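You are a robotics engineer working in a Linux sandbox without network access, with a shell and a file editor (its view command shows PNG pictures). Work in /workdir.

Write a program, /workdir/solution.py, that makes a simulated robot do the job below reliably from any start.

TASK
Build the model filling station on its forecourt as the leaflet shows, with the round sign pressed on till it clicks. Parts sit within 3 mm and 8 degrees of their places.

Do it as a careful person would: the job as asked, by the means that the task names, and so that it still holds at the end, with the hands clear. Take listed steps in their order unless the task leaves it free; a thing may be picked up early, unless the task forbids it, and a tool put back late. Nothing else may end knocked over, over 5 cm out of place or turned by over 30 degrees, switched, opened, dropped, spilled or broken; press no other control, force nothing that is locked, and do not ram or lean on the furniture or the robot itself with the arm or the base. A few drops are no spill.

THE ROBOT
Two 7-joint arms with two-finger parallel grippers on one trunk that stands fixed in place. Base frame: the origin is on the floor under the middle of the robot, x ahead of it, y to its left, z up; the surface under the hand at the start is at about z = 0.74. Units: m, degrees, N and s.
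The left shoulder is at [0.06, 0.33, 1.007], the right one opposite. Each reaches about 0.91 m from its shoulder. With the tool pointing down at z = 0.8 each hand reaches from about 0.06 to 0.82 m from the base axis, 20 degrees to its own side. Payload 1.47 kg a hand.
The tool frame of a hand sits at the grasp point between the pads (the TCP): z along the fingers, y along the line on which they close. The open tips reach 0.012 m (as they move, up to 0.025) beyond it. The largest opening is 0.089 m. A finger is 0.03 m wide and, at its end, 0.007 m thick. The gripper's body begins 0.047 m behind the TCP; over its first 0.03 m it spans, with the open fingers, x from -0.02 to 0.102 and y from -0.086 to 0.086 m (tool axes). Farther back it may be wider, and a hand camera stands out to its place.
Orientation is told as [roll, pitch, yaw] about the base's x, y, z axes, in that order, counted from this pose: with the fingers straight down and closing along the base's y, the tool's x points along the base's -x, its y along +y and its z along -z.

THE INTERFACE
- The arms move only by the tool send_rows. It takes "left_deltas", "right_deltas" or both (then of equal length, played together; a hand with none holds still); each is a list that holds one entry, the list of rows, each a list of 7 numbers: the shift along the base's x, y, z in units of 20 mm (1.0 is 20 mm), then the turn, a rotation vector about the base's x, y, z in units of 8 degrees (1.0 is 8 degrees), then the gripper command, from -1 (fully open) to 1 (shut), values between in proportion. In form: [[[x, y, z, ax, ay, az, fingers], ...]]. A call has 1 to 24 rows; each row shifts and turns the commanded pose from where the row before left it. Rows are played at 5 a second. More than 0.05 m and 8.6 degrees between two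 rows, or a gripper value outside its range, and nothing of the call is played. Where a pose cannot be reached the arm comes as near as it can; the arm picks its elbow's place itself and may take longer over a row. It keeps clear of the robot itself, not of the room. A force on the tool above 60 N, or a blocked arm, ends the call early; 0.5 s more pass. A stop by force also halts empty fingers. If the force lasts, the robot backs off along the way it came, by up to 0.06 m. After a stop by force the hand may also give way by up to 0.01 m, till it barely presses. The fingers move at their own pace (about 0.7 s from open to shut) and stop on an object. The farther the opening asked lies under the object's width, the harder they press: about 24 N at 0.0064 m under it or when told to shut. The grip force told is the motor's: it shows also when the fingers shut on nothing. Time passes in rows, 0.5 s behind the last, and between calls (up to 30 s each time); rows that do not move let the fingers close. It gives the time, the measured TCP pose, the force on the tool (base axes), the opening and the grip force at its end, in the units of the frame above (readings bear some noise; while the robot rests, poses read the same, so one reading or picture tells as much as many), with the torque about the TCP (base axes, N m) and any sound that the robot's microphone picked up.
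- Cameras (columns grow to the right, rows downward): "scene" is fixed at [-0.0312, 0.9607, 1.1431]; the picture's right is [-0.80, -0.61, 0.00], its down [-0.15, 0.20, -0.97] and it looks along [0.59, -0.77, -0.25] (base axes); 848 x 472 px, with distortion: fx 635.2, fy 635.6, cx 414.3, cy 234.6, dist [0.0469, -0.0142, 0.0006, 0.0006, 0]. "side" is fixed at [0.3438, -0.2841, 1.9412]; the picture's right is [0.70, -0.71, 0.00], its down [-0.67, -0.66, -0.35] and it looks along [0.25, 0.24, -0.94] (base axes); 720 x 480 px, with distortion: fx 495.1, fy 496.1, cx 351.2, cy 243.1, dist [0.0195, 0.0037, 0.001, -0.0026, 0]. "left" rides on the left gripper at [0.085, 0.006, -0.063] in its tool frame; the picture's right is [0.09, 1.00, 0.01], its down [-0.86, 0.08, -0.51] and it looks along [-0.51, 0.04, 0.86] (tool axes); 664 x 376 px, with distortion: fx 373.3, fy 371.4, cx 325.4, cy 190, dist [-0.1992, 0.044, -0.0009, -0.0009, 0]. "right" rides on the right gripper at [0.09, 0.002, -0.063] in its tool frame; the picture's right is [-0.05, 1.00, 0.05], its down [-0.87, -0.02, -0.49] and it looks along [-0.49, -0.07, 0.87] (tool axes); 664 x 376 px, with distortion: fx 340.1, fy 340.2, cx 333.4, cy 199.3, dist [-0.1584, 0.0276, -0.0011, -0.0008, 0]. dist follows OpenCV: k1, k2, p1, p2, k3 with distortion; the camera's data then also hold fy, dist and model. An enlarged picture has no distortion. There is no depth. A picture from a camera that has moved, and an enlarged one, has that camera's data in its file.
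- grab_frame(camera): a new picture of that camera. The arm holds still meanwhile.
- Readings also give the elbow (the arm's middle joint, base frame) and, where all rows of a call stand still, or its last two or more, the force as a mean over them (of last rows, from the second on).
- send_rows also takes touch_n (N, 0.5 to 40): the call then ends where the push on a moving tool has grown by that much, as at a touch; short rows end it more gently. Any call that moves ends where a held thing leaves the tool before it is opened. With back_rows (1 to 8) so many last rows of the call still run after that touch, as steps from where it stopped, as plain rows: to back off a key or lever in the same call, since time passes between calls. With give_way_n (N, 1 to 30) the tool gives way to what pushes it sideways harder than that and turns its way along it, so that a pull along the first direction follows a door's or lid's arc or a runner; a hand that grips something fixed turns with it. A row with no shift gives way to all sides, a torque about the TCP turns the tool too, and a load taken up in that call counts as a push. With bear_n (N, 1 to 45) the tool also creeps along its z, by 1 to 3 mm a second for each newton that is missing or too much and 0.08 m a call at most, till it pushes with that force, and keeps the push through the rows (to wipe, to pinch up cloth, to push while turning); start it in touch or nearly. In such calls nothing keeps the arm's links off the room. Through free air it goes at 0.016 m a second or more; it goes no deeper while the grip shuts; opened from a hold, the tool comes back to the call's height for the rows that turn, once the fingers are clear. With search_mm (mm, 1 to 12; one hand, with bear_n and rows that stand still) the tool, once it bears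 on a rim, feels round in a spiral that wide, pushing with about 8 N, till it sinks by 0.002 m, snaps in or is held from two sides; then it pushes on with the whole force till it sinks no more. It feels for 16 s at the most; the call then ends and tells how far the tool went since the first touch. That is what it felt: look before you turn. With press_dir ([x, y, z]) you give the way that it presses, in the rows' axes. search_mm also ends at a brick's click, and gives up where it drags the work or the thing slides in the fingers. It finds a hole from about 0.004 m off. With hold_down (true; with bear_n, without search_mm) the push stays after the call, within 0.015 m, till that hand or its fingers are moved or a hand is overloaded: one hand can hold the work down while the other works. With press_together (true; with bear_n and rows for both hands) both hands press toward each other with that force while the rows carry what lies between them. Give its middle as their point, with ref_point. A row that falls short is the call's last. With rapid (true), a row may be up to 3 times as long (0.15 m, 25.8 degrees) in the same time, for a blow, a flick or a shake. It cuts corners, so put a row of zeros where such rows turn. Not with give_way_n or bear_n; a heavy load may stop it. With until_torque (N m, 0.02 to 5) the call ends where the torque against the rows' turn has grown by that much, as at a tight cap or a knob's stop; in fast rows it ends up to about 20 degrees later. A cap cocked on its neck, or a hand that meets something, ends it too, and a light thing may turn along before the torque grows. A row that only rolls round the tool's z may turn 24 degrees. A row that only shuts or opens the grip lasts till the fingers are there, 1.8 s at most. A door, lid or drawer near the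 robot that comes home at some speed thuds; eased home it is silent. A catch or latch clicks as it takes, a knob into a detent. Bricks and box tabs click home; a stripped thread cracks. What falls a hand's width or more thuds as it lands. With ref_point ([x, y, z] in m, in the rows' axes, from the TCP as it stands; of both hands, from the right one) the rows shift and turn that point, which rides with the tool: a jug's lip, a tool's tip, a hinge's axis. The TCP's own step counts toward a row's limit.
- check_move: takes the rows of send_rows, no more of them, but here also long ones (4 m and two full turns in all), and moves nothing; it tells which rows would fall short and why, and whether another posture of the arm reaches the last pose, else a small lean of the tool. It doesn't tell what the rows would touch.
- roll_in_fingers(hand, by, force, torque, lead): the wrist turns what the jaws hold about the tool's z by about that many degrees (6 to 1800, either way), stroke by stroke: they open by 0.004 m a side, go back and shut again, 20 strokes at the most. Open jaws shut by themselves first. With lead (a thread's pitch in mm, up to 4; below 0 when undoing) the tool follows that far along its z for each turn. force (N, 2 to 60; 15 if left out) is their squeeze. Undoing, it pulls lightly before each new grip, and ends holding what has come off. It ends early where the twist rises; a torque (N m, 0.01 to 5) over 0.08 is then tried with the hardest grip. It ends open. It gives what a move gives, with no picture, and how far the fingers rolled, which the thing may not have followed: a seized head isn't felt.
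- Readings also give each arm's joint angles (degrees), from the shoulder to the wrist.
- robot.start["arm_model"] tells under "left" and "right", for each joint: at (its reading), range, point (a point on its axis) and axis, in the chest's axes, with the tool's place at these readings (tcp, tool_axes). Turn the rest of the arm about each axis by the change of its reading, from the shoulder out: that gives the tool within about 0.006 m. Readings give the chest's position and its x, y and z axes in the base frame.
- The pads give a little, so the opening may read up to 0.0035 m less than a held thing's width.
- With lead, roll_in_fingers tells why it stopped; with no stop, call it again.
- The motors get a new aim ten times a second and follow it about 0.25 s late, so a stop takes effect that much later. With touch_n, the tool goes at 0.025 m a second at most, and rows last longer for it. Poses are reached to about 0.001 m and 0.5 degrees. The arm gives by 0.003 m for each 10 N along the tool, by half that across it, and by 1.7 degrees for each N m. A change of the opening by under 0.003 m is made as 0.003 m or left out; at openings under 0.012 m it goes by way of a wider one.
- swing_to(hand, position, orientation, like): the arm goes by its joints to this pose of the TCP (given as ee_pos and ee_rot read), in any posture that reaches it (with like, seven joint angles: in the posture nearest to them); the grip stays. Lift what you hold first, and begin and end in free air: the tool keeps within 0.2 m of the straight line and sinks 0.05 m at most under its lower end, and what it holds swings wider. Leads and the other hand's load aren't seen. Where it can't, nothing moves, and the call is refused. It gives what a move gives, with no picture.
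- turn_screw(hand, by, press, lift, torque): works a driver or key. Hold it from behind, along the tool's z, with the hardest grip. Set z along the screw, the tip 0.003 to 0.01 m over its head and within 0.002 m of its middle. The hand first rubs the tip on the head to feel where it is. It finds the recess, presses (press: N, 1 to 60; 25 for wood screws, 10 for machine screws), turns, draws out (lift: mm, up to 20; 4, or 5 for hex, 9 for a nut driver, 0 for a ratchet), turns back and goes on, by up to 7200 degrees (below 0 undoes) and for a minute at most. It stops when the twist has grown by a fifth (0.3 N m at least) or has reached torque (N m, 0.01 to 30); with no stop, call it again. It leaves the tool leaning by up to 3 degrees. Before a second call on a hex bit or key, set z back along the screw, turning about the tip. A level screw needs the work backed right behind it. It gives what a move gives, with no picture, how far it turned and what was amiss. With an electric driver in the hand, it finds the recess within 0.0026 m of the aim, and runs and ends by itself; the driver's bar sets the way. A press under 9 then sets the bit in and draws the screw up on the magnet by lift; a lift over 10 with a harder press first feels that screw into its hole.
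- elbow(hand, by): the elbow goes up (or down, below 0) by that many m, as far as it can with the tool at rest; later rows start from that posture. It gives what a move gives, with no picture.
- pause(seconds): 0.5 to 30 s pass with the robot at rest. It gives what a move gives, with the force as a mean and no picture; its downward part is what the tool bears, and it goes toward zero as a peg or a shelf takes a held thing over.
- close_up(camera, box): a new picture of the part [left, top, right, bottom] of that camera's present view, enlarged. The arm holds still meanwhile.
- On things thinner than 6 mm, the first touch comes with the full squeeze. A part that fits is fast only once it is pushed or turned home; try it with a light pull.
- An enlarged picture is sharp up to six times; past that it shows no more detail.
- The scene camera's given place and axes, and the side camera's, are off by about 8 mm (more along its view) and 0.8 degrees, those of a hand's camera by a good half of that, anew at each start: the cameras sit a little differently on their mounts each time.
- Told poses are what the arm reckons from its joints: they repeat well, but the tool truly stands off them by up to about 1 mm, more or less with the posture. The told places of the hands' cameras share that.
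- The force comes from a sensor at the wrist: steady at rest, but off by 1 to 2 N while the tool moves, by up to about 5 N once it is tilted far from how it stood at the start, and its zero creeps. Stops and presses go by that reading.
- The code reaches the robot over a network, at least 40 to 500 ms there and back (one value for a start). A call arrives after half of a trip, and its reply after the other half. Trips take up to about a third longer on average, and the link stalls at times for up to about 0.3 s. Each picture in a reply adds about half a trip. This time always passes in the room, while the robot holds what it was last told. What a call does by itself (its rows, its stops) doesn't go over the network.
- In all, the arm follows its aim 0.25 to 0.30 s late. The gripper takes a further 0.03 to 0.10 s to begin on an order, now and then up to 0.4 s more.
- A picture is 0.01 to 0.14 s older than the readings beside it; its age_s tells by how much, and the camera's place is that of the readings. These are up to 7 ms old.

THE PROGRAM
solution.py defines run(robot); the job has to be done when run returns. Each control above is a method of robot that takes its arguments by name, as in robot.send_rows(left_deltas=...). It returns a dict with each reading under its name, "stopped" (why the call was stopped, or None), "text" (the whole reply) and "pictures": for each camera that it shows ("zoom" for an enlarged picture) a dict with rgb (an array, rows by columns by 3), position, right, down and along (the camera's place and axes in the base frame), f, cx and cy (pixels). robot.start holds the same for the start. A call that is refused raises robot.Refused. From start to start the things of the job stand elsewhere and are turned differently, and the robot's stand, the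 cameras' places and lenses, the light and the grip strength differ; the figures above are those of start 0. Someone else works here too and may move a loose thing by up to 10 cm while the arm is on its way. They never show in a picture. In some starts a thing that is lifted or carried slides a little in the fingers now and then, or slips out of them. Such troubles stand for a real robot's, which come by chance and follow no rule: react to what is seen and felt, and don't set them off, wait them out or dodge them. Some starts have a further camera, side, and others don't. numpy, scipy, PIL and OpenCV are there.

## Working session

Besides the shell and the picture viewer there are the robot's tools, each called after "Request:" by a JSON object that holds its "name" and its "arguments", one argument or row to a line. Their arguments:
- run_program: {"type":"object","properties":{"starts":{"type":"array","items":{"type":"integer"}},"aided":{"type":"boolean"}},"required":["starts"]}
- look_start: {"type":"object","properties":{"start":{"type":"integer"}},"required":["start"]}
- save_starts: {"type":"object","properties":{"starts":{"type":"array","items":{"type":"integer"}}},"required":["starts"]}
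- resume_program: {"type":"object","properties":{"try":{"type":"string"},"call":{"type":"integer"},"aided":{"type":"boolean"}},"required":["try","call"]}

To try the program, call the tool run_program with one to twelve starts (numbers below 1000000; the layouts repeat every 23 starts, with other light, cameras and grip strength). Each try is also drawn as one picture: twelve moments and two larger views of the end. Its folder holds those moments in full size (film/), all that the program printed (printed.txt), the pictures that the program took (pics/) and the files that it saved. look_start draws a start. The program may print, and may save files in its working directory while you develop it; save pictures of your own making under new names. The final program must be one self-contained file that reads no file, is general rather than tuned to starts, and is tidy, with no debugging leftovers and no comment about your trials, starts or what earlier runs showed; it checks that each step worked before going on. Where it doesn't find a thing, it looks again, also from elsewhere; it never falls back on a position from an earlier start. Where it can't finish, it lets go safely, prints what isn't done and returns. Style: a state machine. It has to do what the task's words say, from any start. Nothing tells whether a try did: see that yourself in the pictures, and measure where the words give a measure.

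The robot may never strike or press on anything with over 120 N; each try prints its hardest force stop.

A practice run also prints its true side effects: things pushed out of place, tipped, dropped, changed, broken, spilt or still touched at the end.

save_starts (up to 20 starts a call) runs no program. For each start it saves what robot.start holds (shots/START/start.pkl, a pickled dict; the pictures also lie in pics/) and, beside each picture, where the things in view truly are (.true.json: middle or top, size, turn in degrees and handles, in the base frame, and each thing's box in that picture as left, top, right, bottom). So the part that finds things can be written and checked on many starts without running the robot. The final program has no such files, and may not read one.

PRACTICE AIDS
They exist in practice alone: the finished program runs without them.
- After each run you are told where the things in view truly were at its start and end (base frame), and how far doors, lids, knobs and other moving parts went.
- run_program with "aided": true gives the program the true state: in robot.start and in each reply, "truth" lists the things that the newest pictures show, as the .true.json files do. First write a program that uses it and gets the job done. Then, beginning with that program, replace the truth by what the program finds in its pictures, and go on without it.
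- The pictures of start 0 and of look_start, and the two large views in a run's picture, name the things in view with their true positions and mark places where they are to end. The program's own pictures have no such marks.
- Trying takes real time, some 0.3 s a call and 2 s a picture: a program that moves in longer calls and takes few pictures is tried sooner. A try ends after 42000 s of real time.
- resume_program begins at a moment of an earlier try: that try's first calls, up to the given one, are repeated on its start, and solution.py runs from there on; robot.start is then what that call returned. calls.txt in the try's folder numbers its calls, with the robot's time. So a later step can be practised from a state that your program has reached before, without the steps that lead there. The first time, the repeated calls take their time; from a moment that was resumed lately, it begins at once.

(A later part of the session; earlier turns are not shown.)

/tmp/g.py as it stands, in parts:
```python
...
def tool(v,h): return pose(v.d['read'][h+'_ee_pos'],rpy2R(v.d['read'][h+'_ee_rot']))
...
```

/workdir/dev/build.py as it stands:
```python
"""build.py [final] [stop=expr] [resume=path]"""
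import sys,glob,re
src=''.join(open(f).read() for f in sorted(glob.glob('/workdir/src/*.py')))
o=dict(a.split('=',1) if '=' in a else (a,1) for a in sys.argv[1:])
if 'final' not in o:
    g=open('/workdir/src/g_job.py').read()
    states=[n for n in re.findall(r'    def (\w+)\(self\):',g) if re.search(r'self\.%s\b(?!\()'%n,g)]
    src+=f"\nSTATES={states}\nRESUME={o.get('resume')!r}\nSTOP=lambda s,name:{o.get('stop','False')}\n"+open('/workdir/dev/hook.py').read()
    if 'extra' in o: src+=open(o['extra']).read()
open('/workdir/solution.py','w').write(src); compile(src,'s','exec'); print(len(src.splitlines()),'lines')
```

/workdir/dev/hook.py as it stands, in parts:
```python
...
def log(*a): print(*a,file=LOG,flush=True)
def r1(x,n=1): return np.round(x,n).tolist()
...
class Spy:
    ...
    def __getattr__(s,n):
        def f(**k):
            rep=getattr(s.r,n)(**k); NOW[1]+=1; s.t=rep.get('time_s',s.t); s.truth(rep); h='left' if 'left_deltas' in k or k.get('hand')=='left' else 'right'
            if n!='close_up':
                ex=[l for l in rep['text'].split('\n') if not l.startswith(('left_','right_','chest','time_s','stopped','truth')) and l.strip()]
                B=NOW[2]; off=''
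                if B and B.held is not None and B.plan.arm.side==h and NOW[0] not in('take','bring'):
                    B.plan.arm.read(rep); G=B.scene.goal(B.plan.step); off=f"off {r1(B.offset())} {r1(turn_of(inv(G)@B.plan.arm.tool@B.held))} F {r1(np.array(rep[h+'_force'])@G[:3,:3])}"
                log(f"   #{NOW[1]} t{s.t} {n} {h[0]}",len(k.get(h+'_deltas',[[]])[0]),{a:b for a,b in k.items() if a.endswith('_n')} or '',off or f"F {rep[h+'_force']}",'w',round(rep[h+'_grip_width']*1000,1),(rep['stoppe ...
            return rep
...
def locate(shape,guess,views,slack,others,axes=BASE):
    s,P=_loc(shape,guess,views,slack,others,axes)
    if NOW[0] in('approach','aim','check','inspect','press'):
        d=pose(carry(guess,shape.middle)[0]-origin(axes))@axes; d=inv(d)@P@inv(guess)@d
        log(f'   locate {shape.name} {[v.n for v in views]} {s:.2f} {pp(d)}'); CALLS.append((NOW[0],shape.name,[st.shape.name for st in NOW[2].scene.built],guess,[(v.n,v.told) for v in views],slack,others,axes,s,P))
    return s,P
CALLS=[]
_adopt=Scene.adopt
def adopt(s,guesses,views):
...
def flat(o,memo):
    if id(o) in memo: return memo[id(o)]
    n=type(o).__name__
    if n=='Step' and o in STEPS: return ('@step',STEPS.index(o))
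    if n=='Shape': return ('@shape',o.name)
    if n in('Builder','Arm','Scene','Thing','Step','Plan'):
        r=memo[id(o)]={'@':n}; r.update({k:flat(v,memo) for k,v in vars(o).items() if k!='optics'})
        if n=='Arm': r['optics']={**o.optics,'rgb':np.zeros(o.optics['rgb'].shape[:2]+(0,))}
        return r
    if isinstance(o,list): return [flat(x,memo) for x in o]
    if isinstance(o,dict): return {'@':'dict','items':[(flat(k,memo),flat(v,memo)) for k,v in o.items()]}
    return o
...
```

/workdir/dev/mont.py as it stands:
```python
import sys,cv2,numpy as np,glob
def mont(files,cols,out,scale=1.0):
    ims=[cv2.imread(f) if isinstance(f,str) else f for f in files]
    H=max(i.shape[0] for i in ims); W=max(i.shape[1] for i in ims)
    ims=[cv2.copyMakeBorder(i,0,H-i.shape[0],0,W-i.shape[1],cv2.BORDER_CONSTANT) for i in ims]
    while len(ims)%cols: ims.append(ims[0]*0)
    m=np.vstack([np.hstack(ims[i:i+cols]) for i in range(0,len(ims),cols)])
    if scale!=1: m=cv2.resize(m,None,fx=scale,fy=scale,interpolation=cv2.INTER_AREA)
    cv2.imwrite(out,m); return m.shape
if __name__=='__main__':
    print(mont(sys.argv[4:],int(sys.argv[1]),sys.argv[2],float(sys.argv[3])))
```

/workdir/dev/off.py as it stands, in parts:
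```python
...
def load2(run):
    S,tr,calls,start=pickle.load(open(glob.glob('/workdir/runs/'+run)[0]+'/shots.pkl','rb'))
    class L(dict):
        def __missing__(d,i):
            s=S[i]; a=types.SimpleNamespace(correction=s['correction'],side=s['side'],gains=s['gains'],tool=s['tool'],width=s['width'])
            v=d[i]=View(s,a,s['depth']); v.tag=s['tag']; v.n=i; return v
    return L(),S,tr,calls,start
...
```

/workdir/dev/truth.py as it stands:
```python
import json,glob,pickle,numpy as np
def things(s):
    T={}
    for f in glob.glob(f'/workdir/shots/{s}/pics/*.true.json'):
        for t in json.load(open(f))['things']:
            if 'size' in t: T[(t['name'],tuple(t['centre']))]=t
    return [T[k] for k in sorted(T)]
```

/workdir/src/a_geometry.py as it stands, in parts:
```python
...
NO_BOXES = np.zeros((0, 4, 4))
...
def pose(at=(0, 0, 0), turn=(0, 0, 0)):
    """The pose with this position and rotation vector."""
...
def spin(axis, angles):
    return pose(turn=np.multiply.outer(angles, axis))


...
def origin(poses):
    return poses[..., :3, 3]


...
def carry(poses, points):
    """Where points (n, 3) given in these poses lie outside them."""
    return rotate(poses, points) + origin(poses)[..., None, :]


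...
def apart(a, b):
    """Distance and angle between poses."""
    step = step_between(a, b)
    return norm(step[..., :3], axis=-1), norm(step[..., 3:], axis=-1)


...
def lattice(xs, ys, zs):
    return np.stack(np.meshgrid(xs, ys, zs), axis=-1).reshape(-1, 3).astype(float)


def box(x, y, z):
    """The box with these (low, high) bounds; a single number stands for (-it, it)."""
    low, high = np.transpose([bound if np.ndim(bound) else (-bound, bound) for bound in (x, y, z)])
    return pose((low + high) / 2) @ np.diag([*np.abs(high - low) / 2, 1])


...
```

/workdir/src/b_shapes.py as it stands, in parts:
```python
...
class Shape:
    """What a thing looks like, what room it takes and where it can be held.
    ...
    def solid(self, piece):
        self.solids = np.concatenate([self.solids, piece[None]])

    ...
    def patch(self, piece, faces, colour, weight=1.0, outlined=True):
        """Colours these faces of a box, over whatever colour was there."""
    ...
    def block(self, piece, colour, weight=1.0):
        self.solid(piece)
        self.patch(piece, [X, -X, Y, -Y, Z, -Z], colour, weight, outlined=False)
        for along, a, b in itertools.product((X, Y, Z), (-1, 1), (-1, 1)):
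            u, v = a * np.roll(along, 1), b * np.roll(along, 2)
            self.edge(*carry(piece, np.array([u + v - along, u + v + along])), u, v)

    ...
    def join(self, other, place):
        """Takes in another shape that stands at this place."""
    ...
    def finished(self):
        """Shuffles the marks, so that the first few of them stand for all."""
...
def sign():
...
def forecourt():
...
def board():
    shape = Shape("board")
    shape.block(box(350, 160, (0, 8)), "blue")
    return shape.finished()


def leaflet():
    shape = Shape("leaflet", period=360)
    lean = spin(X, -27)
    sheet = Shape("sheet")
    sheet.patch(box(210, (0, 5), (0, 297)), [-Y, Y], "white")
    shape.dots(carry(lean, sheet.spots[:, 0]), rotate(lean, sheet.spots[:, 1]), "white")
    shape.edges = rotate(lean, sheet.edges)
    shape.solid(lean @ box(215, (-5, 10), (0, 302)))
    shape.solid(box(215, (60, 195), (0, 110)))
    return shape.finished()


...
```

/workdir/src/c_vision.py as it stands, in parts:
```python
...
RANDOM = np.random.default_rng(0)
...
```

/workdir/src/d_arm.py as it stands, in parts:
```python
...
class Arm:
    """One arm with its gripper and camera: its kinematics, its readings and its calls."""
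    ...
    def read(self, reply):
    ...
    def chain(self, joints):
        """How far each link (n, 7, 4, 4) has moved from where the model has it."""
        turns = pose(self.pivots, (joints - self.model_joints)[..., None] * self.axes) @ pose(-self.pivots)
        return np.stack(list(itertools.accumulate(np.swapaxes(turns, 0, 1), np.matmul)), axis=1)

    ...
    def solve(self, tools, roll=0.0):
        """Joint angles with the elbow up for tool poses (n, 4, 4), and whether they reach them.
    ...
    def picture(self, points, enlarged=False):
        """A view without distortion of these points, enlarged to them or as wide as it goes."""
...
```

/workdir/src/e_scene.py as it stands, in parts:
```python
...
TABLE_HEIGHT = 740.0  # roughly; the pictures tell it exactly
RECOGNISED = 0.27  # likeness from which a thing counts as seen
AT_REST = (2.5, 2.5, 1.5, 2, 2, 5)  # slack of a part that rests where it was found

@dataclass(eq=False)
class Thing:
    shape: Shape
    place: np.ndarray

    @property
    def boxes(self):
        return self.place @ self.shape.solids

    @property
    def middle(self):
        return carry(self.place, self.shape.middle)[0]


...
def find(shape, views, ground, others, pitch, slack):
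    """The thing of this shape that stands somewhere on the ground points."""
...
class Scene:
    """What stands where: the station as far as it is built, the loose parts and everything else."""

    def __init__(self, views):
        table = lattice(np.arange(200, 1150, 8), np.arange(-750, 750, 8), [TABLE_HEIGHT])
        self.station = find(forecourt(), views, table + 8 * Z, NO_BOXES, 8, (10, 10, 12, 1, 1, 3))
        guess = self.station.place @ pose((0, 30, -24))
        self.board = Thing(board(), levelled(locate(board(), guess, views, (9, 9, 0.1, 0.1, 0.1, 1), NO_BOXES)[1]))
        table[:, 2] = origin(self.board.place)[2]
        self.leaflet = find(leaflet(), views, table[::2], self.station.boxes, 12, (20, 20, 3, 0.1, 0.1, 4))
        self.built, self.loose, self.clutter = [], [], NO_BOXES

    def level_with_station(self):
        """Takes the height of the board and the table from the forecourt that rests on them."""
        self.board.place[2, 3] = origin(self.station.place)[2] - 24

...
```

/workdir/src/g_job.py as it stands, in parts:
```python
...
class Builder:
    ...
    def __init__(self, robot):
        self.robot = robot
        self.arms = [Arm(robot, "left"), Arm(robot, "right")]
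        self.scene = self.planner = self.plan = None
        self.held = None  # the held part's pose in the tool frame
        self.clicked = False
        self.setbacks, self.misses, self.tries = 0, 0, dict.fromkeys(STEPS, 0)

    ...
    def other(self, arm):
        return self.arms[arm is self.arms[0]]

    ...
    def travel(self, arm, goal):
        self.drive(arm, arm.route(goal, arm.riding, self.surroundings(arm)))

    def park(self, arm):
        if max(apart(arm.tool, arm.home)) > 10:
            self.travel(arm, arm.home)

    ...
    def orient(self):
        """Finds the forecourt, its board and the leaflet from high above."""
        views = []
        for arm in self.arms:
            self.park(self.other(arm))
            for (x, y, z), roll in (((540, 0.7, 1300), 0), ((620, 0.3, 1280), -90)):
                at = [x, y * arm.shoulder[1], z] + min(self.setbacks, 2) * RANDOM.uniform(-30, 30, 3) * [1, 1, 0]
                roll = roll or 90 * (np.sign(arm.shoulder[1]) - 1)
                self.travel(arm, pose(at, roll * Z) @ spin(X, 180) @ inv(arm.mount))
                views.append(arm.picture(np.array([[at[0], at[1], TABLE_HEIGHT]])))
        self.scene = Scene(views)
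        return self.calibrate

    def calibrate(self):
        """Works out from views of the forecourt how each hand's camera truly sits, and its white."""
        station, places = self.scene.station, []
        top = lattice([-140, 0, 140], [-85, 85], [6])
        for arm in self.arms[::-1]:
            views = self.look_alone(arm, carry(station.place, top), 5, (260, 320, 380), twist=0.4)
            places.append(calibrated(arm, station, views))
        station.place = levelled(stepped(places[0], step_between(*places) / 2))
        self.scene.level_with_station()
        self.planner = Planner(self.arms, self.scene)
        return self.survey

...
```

View /workdir/tmp/m.png

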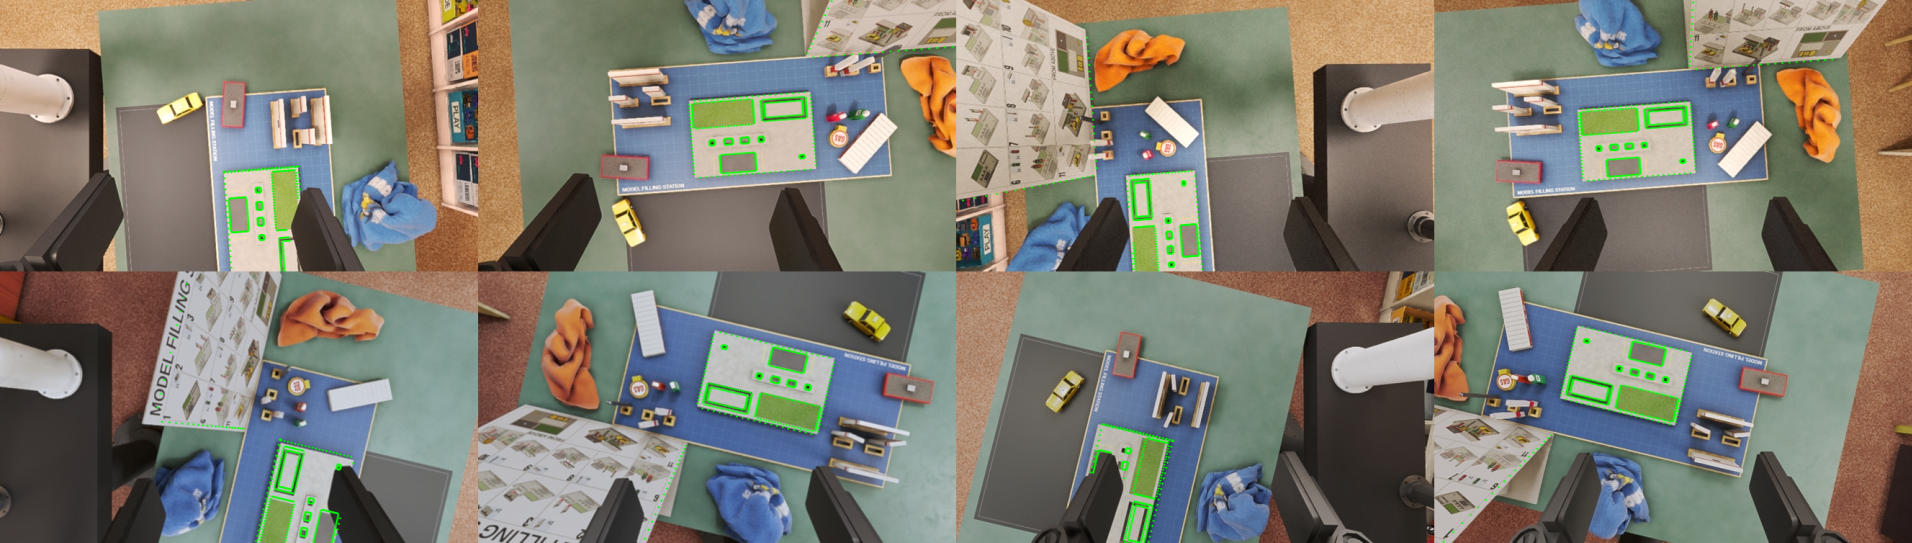

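```bash
cd /workdir && cat > tmp/t11.py <<'E'
exec(open('/workdir/dev/off.py').read())
V,S,tr,_,_=load2('020_start4'); vs=[V[i] for i in range(len(S))]; print([t for t in tr if 'leaflet' in t['name']])
F=pose([692.5,-7.2,751.9],76.8*Z); L=F@pose((366,188,-24))
def mk(a,h):
    shape = Shape("leaflet", period=360); sheet=Shape('s'); sheet.block(box(210,(0,2),(0,h)),'white'); sheet.weights*=10; shape.join(sheet,spin(X,-a)); return shape.finished()
for a in(24,27,30,33):
    print(a,[round(locate(mk(a,h),L,vs,(6,6,1,.1,.1,1),NO_BOXES)[0],2) for h in(285,297,305,315,325)])
E
python3 tmp/t11.py
```

```text
[{'name': 'model filling station leaflet', 'centre': [0.501, 0.407, 0.866], 'size': [0.42, 0.193, 0.265], 'yaw': 77.0, 'tilt': 0, 'foot_top_z': [0.733, 0.999]}]
24 [np.float64(0.66), np.float64(0.62), np.float64(0.61), np.float64(0.62), np.float64(0.73)]
27 [np.float64(0.69), np.float64(0.68), np.float64(0.74), np.float64(0.76), np.float64(0.65)]
30 [np.float64(0.57), np.float64(0.71), np.float64(0.72), np.float64(0.58), np.float64(0.48)]
33 [np.float64(0.55), np.float64(0.55), np.float64(0.48), np.float64(0.36), np.float64(0.41)]
```

```bash
cd /workdir && python3 - <<'E'
s=open('src/b_shapes.py').read()
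a=s.index('def leaflet():'); b=s.index('@dataclass(eq=False)\nclass Step')
s=s[:a]+'''def leaflet():
    shape, sheet = Shape("leaflet", period=360), Shape("sheet")
    sheet.patch(box(210, (0, 12), (0, 300)), [-Y], "white", 10)
    sheet.solid(box(214, (0, 12), (0, 304)))
    shape.join(sheet, spin(X, -27))
    shape.solid(box(214, (65, 195), (0, 110)))
    return shape.finished()


'''+s[b:]
open('src/b_shapes.py','w').write(s)
s=open('src/e_scene.py').read()
a=s.index('    def __init__(self, views):'); b=s.index('    @property\n    def floor')
s=s[:a]+'''    def __init__(self, overview):
        table = lattice(np.arange(200, 1150, 8), np.arange(-750, 750, 8), [TABLE_HEIGHT])
        self.station = find(forecourt(), overview, table + 8 * Z, NO_BOXES, 8, (10, 10, 12, 1, 1, 3))
        table[:, 2] = origin(self.station.place)[2] - 24
        self.leaflet = find(leaflet(), overview, table[::2], self.station.boxes, 12, (20, 20, 3, 0.1, 0.1, 4))
        self.board = Thing(board(), self.station.place @ BOARD_UNDER_FORECOURT)
        self.built, self.loose, self.clutter = [], [], NO_BOXES

    def refine(self, overview):
        """Places the board and the leaflet anew, now that the forecourt's height is known."""
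        self.board.place = self.station.place @ BOARD_UNDER_FORECOURT
        self.leaflet.place[2, 3] = origin(self.board.place)[2]
        for thing in (self.board, self.leaflet):
            thing.place = locate(thing.shape, thing.place, overview, (8, 8, 0.001, 0.001, 0.001, 1), NO_BOXES)[1]

'''+s[b:]
s=s.replace("RECOGNISED =","BOARD_UNDER_FORECOURT = pose((0, 30, -24))\nRECOGNISED =")
open('src/e_scene.py','w').write(s)
s=open('src/g_job.py').read()
a=s.index('        views = []\n        for arm in self.arms:\n            self.park(self.other(arm))'); b=s.index('        return self.calibrate')
s=s[:a]+'''        self.overview = []
        for arm in self.arms:
            self.park(self.other(arm))
            side = np.sign(arm.shoulder[1])
            for at, roll in (((530, 220 * side, 1280), 90 * side - 90), ((600, 130 * side, 1260), -90)):
                at = at + min(self.setbacks, 1) * RANDOM.uniform((-70, -30, 0), (0, 30, 0))
                self.travel(arm, pose(at, roll * Z) @ spin(X, 180) @ inv(arm.mount))
                self.overview.append(arm.picture(np.array([[at[0], at[1], TABLE_HEIGHT]])))
        self.scene = Scene(self.overview)
'''+s[b:]
s=s.replace("self.scene.level_with_station()","self.scene.refine(self.overview)")
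s=s.replace("        self.held = None  # the held","        self.overview = []\n        self.held = None  # the held")
open('src/g_job.py','w').write(s)
s=open('dev/hook.py').read()
s=s.replace("if k!='optics'}","if k not in('optics','overview')}")
s=s.replace("'time_s','stopped','truth'))","'time_s','stopped','truth','left joints','right joints'))")
s=s.replace("_adopt=Scene.adopt","""_re=Arm.raise_elbow
def re_(s):
    def dev():
        q=np.array([s.joints,s.solve(s.tool[None])[0][0]]); a,p=carry(s.chain(q)[:,3],s.pivots[3])[:,0]; return round(norm(a-p)),round(s.joints[2])
    d=dev(); t=s.tool; _re(s)
    if d[0]>50: log('   elbow',d,dev(),r1(apart(t,s.tool)))
Arm.raise_elbow=re_
_adopt=Scene.adopt""")
open('dev/hook.py','w').write(s)
E
python3 dev/build.py "stop=name=='choose' or s.setbacks>2"
```

```text
1742 lines
```

Request:
{"name": "run_program", "arguments": {
  "starts": [0,4],
  "aided": true
}}

```text
start 0: the program ran to its end; ended at 491 s after 169 calls; force stops 0; side effects: none; picture: runs/021_start0/film.png
truly, at the start (base frame, m): shop front middle [0.762, 0.267, 0.786], turned 94.0 degrees; long shop wall middle [0.657, 0.26, 0.786], turned -86.0 degrees; short shop wall middle [0.706, 0.304, 0.786], turned -176.0 degrees; short shop wall middle [0.726, 0.23, 0.786], turned -177.0 degrees; shop roof middle [0.545, 0.312, 0.757], turned 87.0 degrees; red fuel pump middle [0.668, -0.205, 0.777], turned 118.0 degrees; green fuel pump middle [0.674, -0.259, 0.777], turned -28.0 degrees; canopy column middle [0.786, -0.204, 0.798], turned 90.0 degrees; canopy column middle [0.781, -0.237, 0.798], turned 16.0 degrees; station canopy middle [0.605, -0.296, 0.754], turned 138.0 degrees; sign pole middle [0.81, -0.296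, 0.798], turned 96.0 degrees; model taxi middle [0.406, 0.304, 0.756], turned -155.0 degrees; round sign middle [0.622, -0.224, 0.754], turned -103.0 degrees; plaster forecourt middle [0.626, -0.005, 0.758], turned -86.0 degrees; blue project board middle [0.656, -0.003, 0.75], turned -86.0 degrees
truly, at the end (base frame, m): shop front middle [0.833, 0.257, 0.785], turned 88.0 degrees; long shop wall middle [0.748, 0.26, 0.776], turned -92.0 degrees; short shop wall middle [0.783, 0.299, 0.785], turned 178.0 degrees; short shop wall middle [0.807, 0.223, 0.78], turned 178.0 degrees; shop roof middle [0.612, 0.323, 0.757], turned 81.0 degrees; red fuel pump middle [0.73, -0.202, 0.755], turned 63.0 degrees; green fuel pump middle [0.695, -0.224, 0.76], turned -29.0 degrees; canopy column middle [0.802, -0.214, 0.798], turned 84.0 degrees; canopy column middle [0.795, -0.247, 0.798], turned 10.0 degrees; station canopy middle [0.614, -0.288, 0.754], turned 132.0 degrees; sign pole middle [0.817, -0.308, 0.798], turned 90.0 degrees; model taxi middle [0.406, 0.304, 0.756], turned -155.0 degrees; round sign middle [0.637, -0.218, 0.754], turned -109.0 degrees; plaster forecourt middle [0.663, -0.001, 0.758], turned -91.0 degrees; blue project board middle [0.693, -0.001, 0.75], turned -92.0 degrees; club t-shirt middle [0.923, 0.051, 0.773], its own corners (two of the hem, then the upper outer ends) [[0.922, -0.032, 0.741], [0.898, 0.047, 0.741], [1.014, 0.076, 0.741], [0.865, -0.016, 0.746]], the middle of its top edge [0.964, 0.146, 0.741], 16% lying open
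calibrate: the views of the left camera do not agree
Not done: short wall, short wall, long wall, shop front, roof, red pump, green pump, column, column, canopy, pole, sign, taxi, click of the sign
robot 490 s real 453 s calls 169 pics 46

start 4: the program ran to its end; ended at 272 s after 106 calls; force stops 0; side effects: none; picture: runs/021_start4/film.png
truly, at the start (base frame, m): shop front middle [0.588, -0.257, 0.779], turned -103.0 degrees; long shop wall middle [0.486, -0.233, 0.779], turned -103.0 degrees; short shop wall middle [0.554, -0.286, 0.779], turned 5.0 degrees; short shop wall middle [0.566, -0.197, 0.779], turned -24.0 degrees; shop roof middle [0.681, -0.367, 0.751], turned 79.0 degrees; red fuel pump middle [0.686, 0.245, 0.771], turned -105.0 degrees; green fuel pump middle [0.684, 0.206, 0.771], turned -163.0 degrees; canopy column middle [0.624, 0.227, 0.792], turned -14.0 degrees; canopy column middle [0.596, 0.26, 0.792], turned -166.0 degrees; station canopy middle [0.843, 0.276, 0.747], turned 11.0 degrees; sign pole middle [0.642, 0.327, 0.791], turned -101.0 degrees; model taxi middle [0.849, -0.268, 0.75], turned 53.0 degrees; round sign middle [0.685, 0.3, 0.748], turned -80.0 degrees; club t-shirt middle [0.4, 0.021, 0.77], its own corners (two of the hem, then the upper outer ends) [[0.424, 0.099, 0.735], [0.423, 0.017, 0.735], [0.301, 0.025, 0.736], [0.479, 0.064, 0.738]], the middle of its top edge [0.328, -0.058, 0.735], 17% lying open; model filling station leaflet middle [0.501, 0.407, 0.866], turned 77.0 degrees
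truly, at the end (base frame, m): shop front middle [0.58, -0.256, 0.779], turned -103.0 degrees; long shop wall middle [0.478, -0.232, 0.779], turned -103.0 degrees; short shop wall middle [0.523, -0.295, 0.752], turned 169.0 degrees; short shop wall middle [0.566, -0.197, 0.779], turned -24.0 degrees; shop roof middle [0.681, -0.367, 0.751], turned 79.0 degrees; red fuel pump middle [0.686, 0.245, 0.771], turned -105.0 degrees; green fuel pump middle [0.684, 0.206, 0.771], turned -163.0 degrees; canopy column middle [0.624, 0.227, 0.792], turned -14.0 degrees; canopy column middle [0.596, 0.26, 0.792], turned -166.0 degrees; station canopy middle [0.843, 0.276, 0.747], turned 11.0 degrees; sign pole middle [0.642, 0.327, 0.791], turned -101.0 degrees; model taxi middle [0.849, -0.268, 0.75], turned 53.0 degrees; round sign middle [0.685, 0.3, 0.748], turned -80.0 degrees; blue project board middle [0.667, -0.007, 0.743], turned 77.0 degrees; plaster forecourt middle [0.696, -0.014, 0.751], turned 77.0 degrees; club t-shirt middle [0.398, 0.02, 0.77], its own corners (two of the hem, then the upper outer ends) [[0.424, 0.099, 0.735], [0.423, 0.017, 0.735], [0.301, 0.025, 0.735], [0.479, 0.064, 0.738]], the middle of its top edge [0.328, -0.058, 0.735], 17% lying open
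calibrate: the views of the right camera do not agree
calibrate: the views of the right camera do not agree
calibrate: the views of the right camera do not agree
Not done: short wall, short wall, long wall, shop front, roof, red pump, green pump, column, column, canopy, pole, sign, taxi, click of the sign
robot 271 s real 316 s calls 106 pics 27
```

```bash
cd /workdir; ls; wc -l src/*.py
```

```text
dev
pics
runs
shots
solution.py
src
start0
tmp
  151 src/a_geometry.py
  314 src/b_shapes.py
  223 src/c_vision.py
  241 src/d_arm.py
  160 src/e_scene.py
  180 src/f_plan.py
  354 src/g_job.py
 1623 total
```

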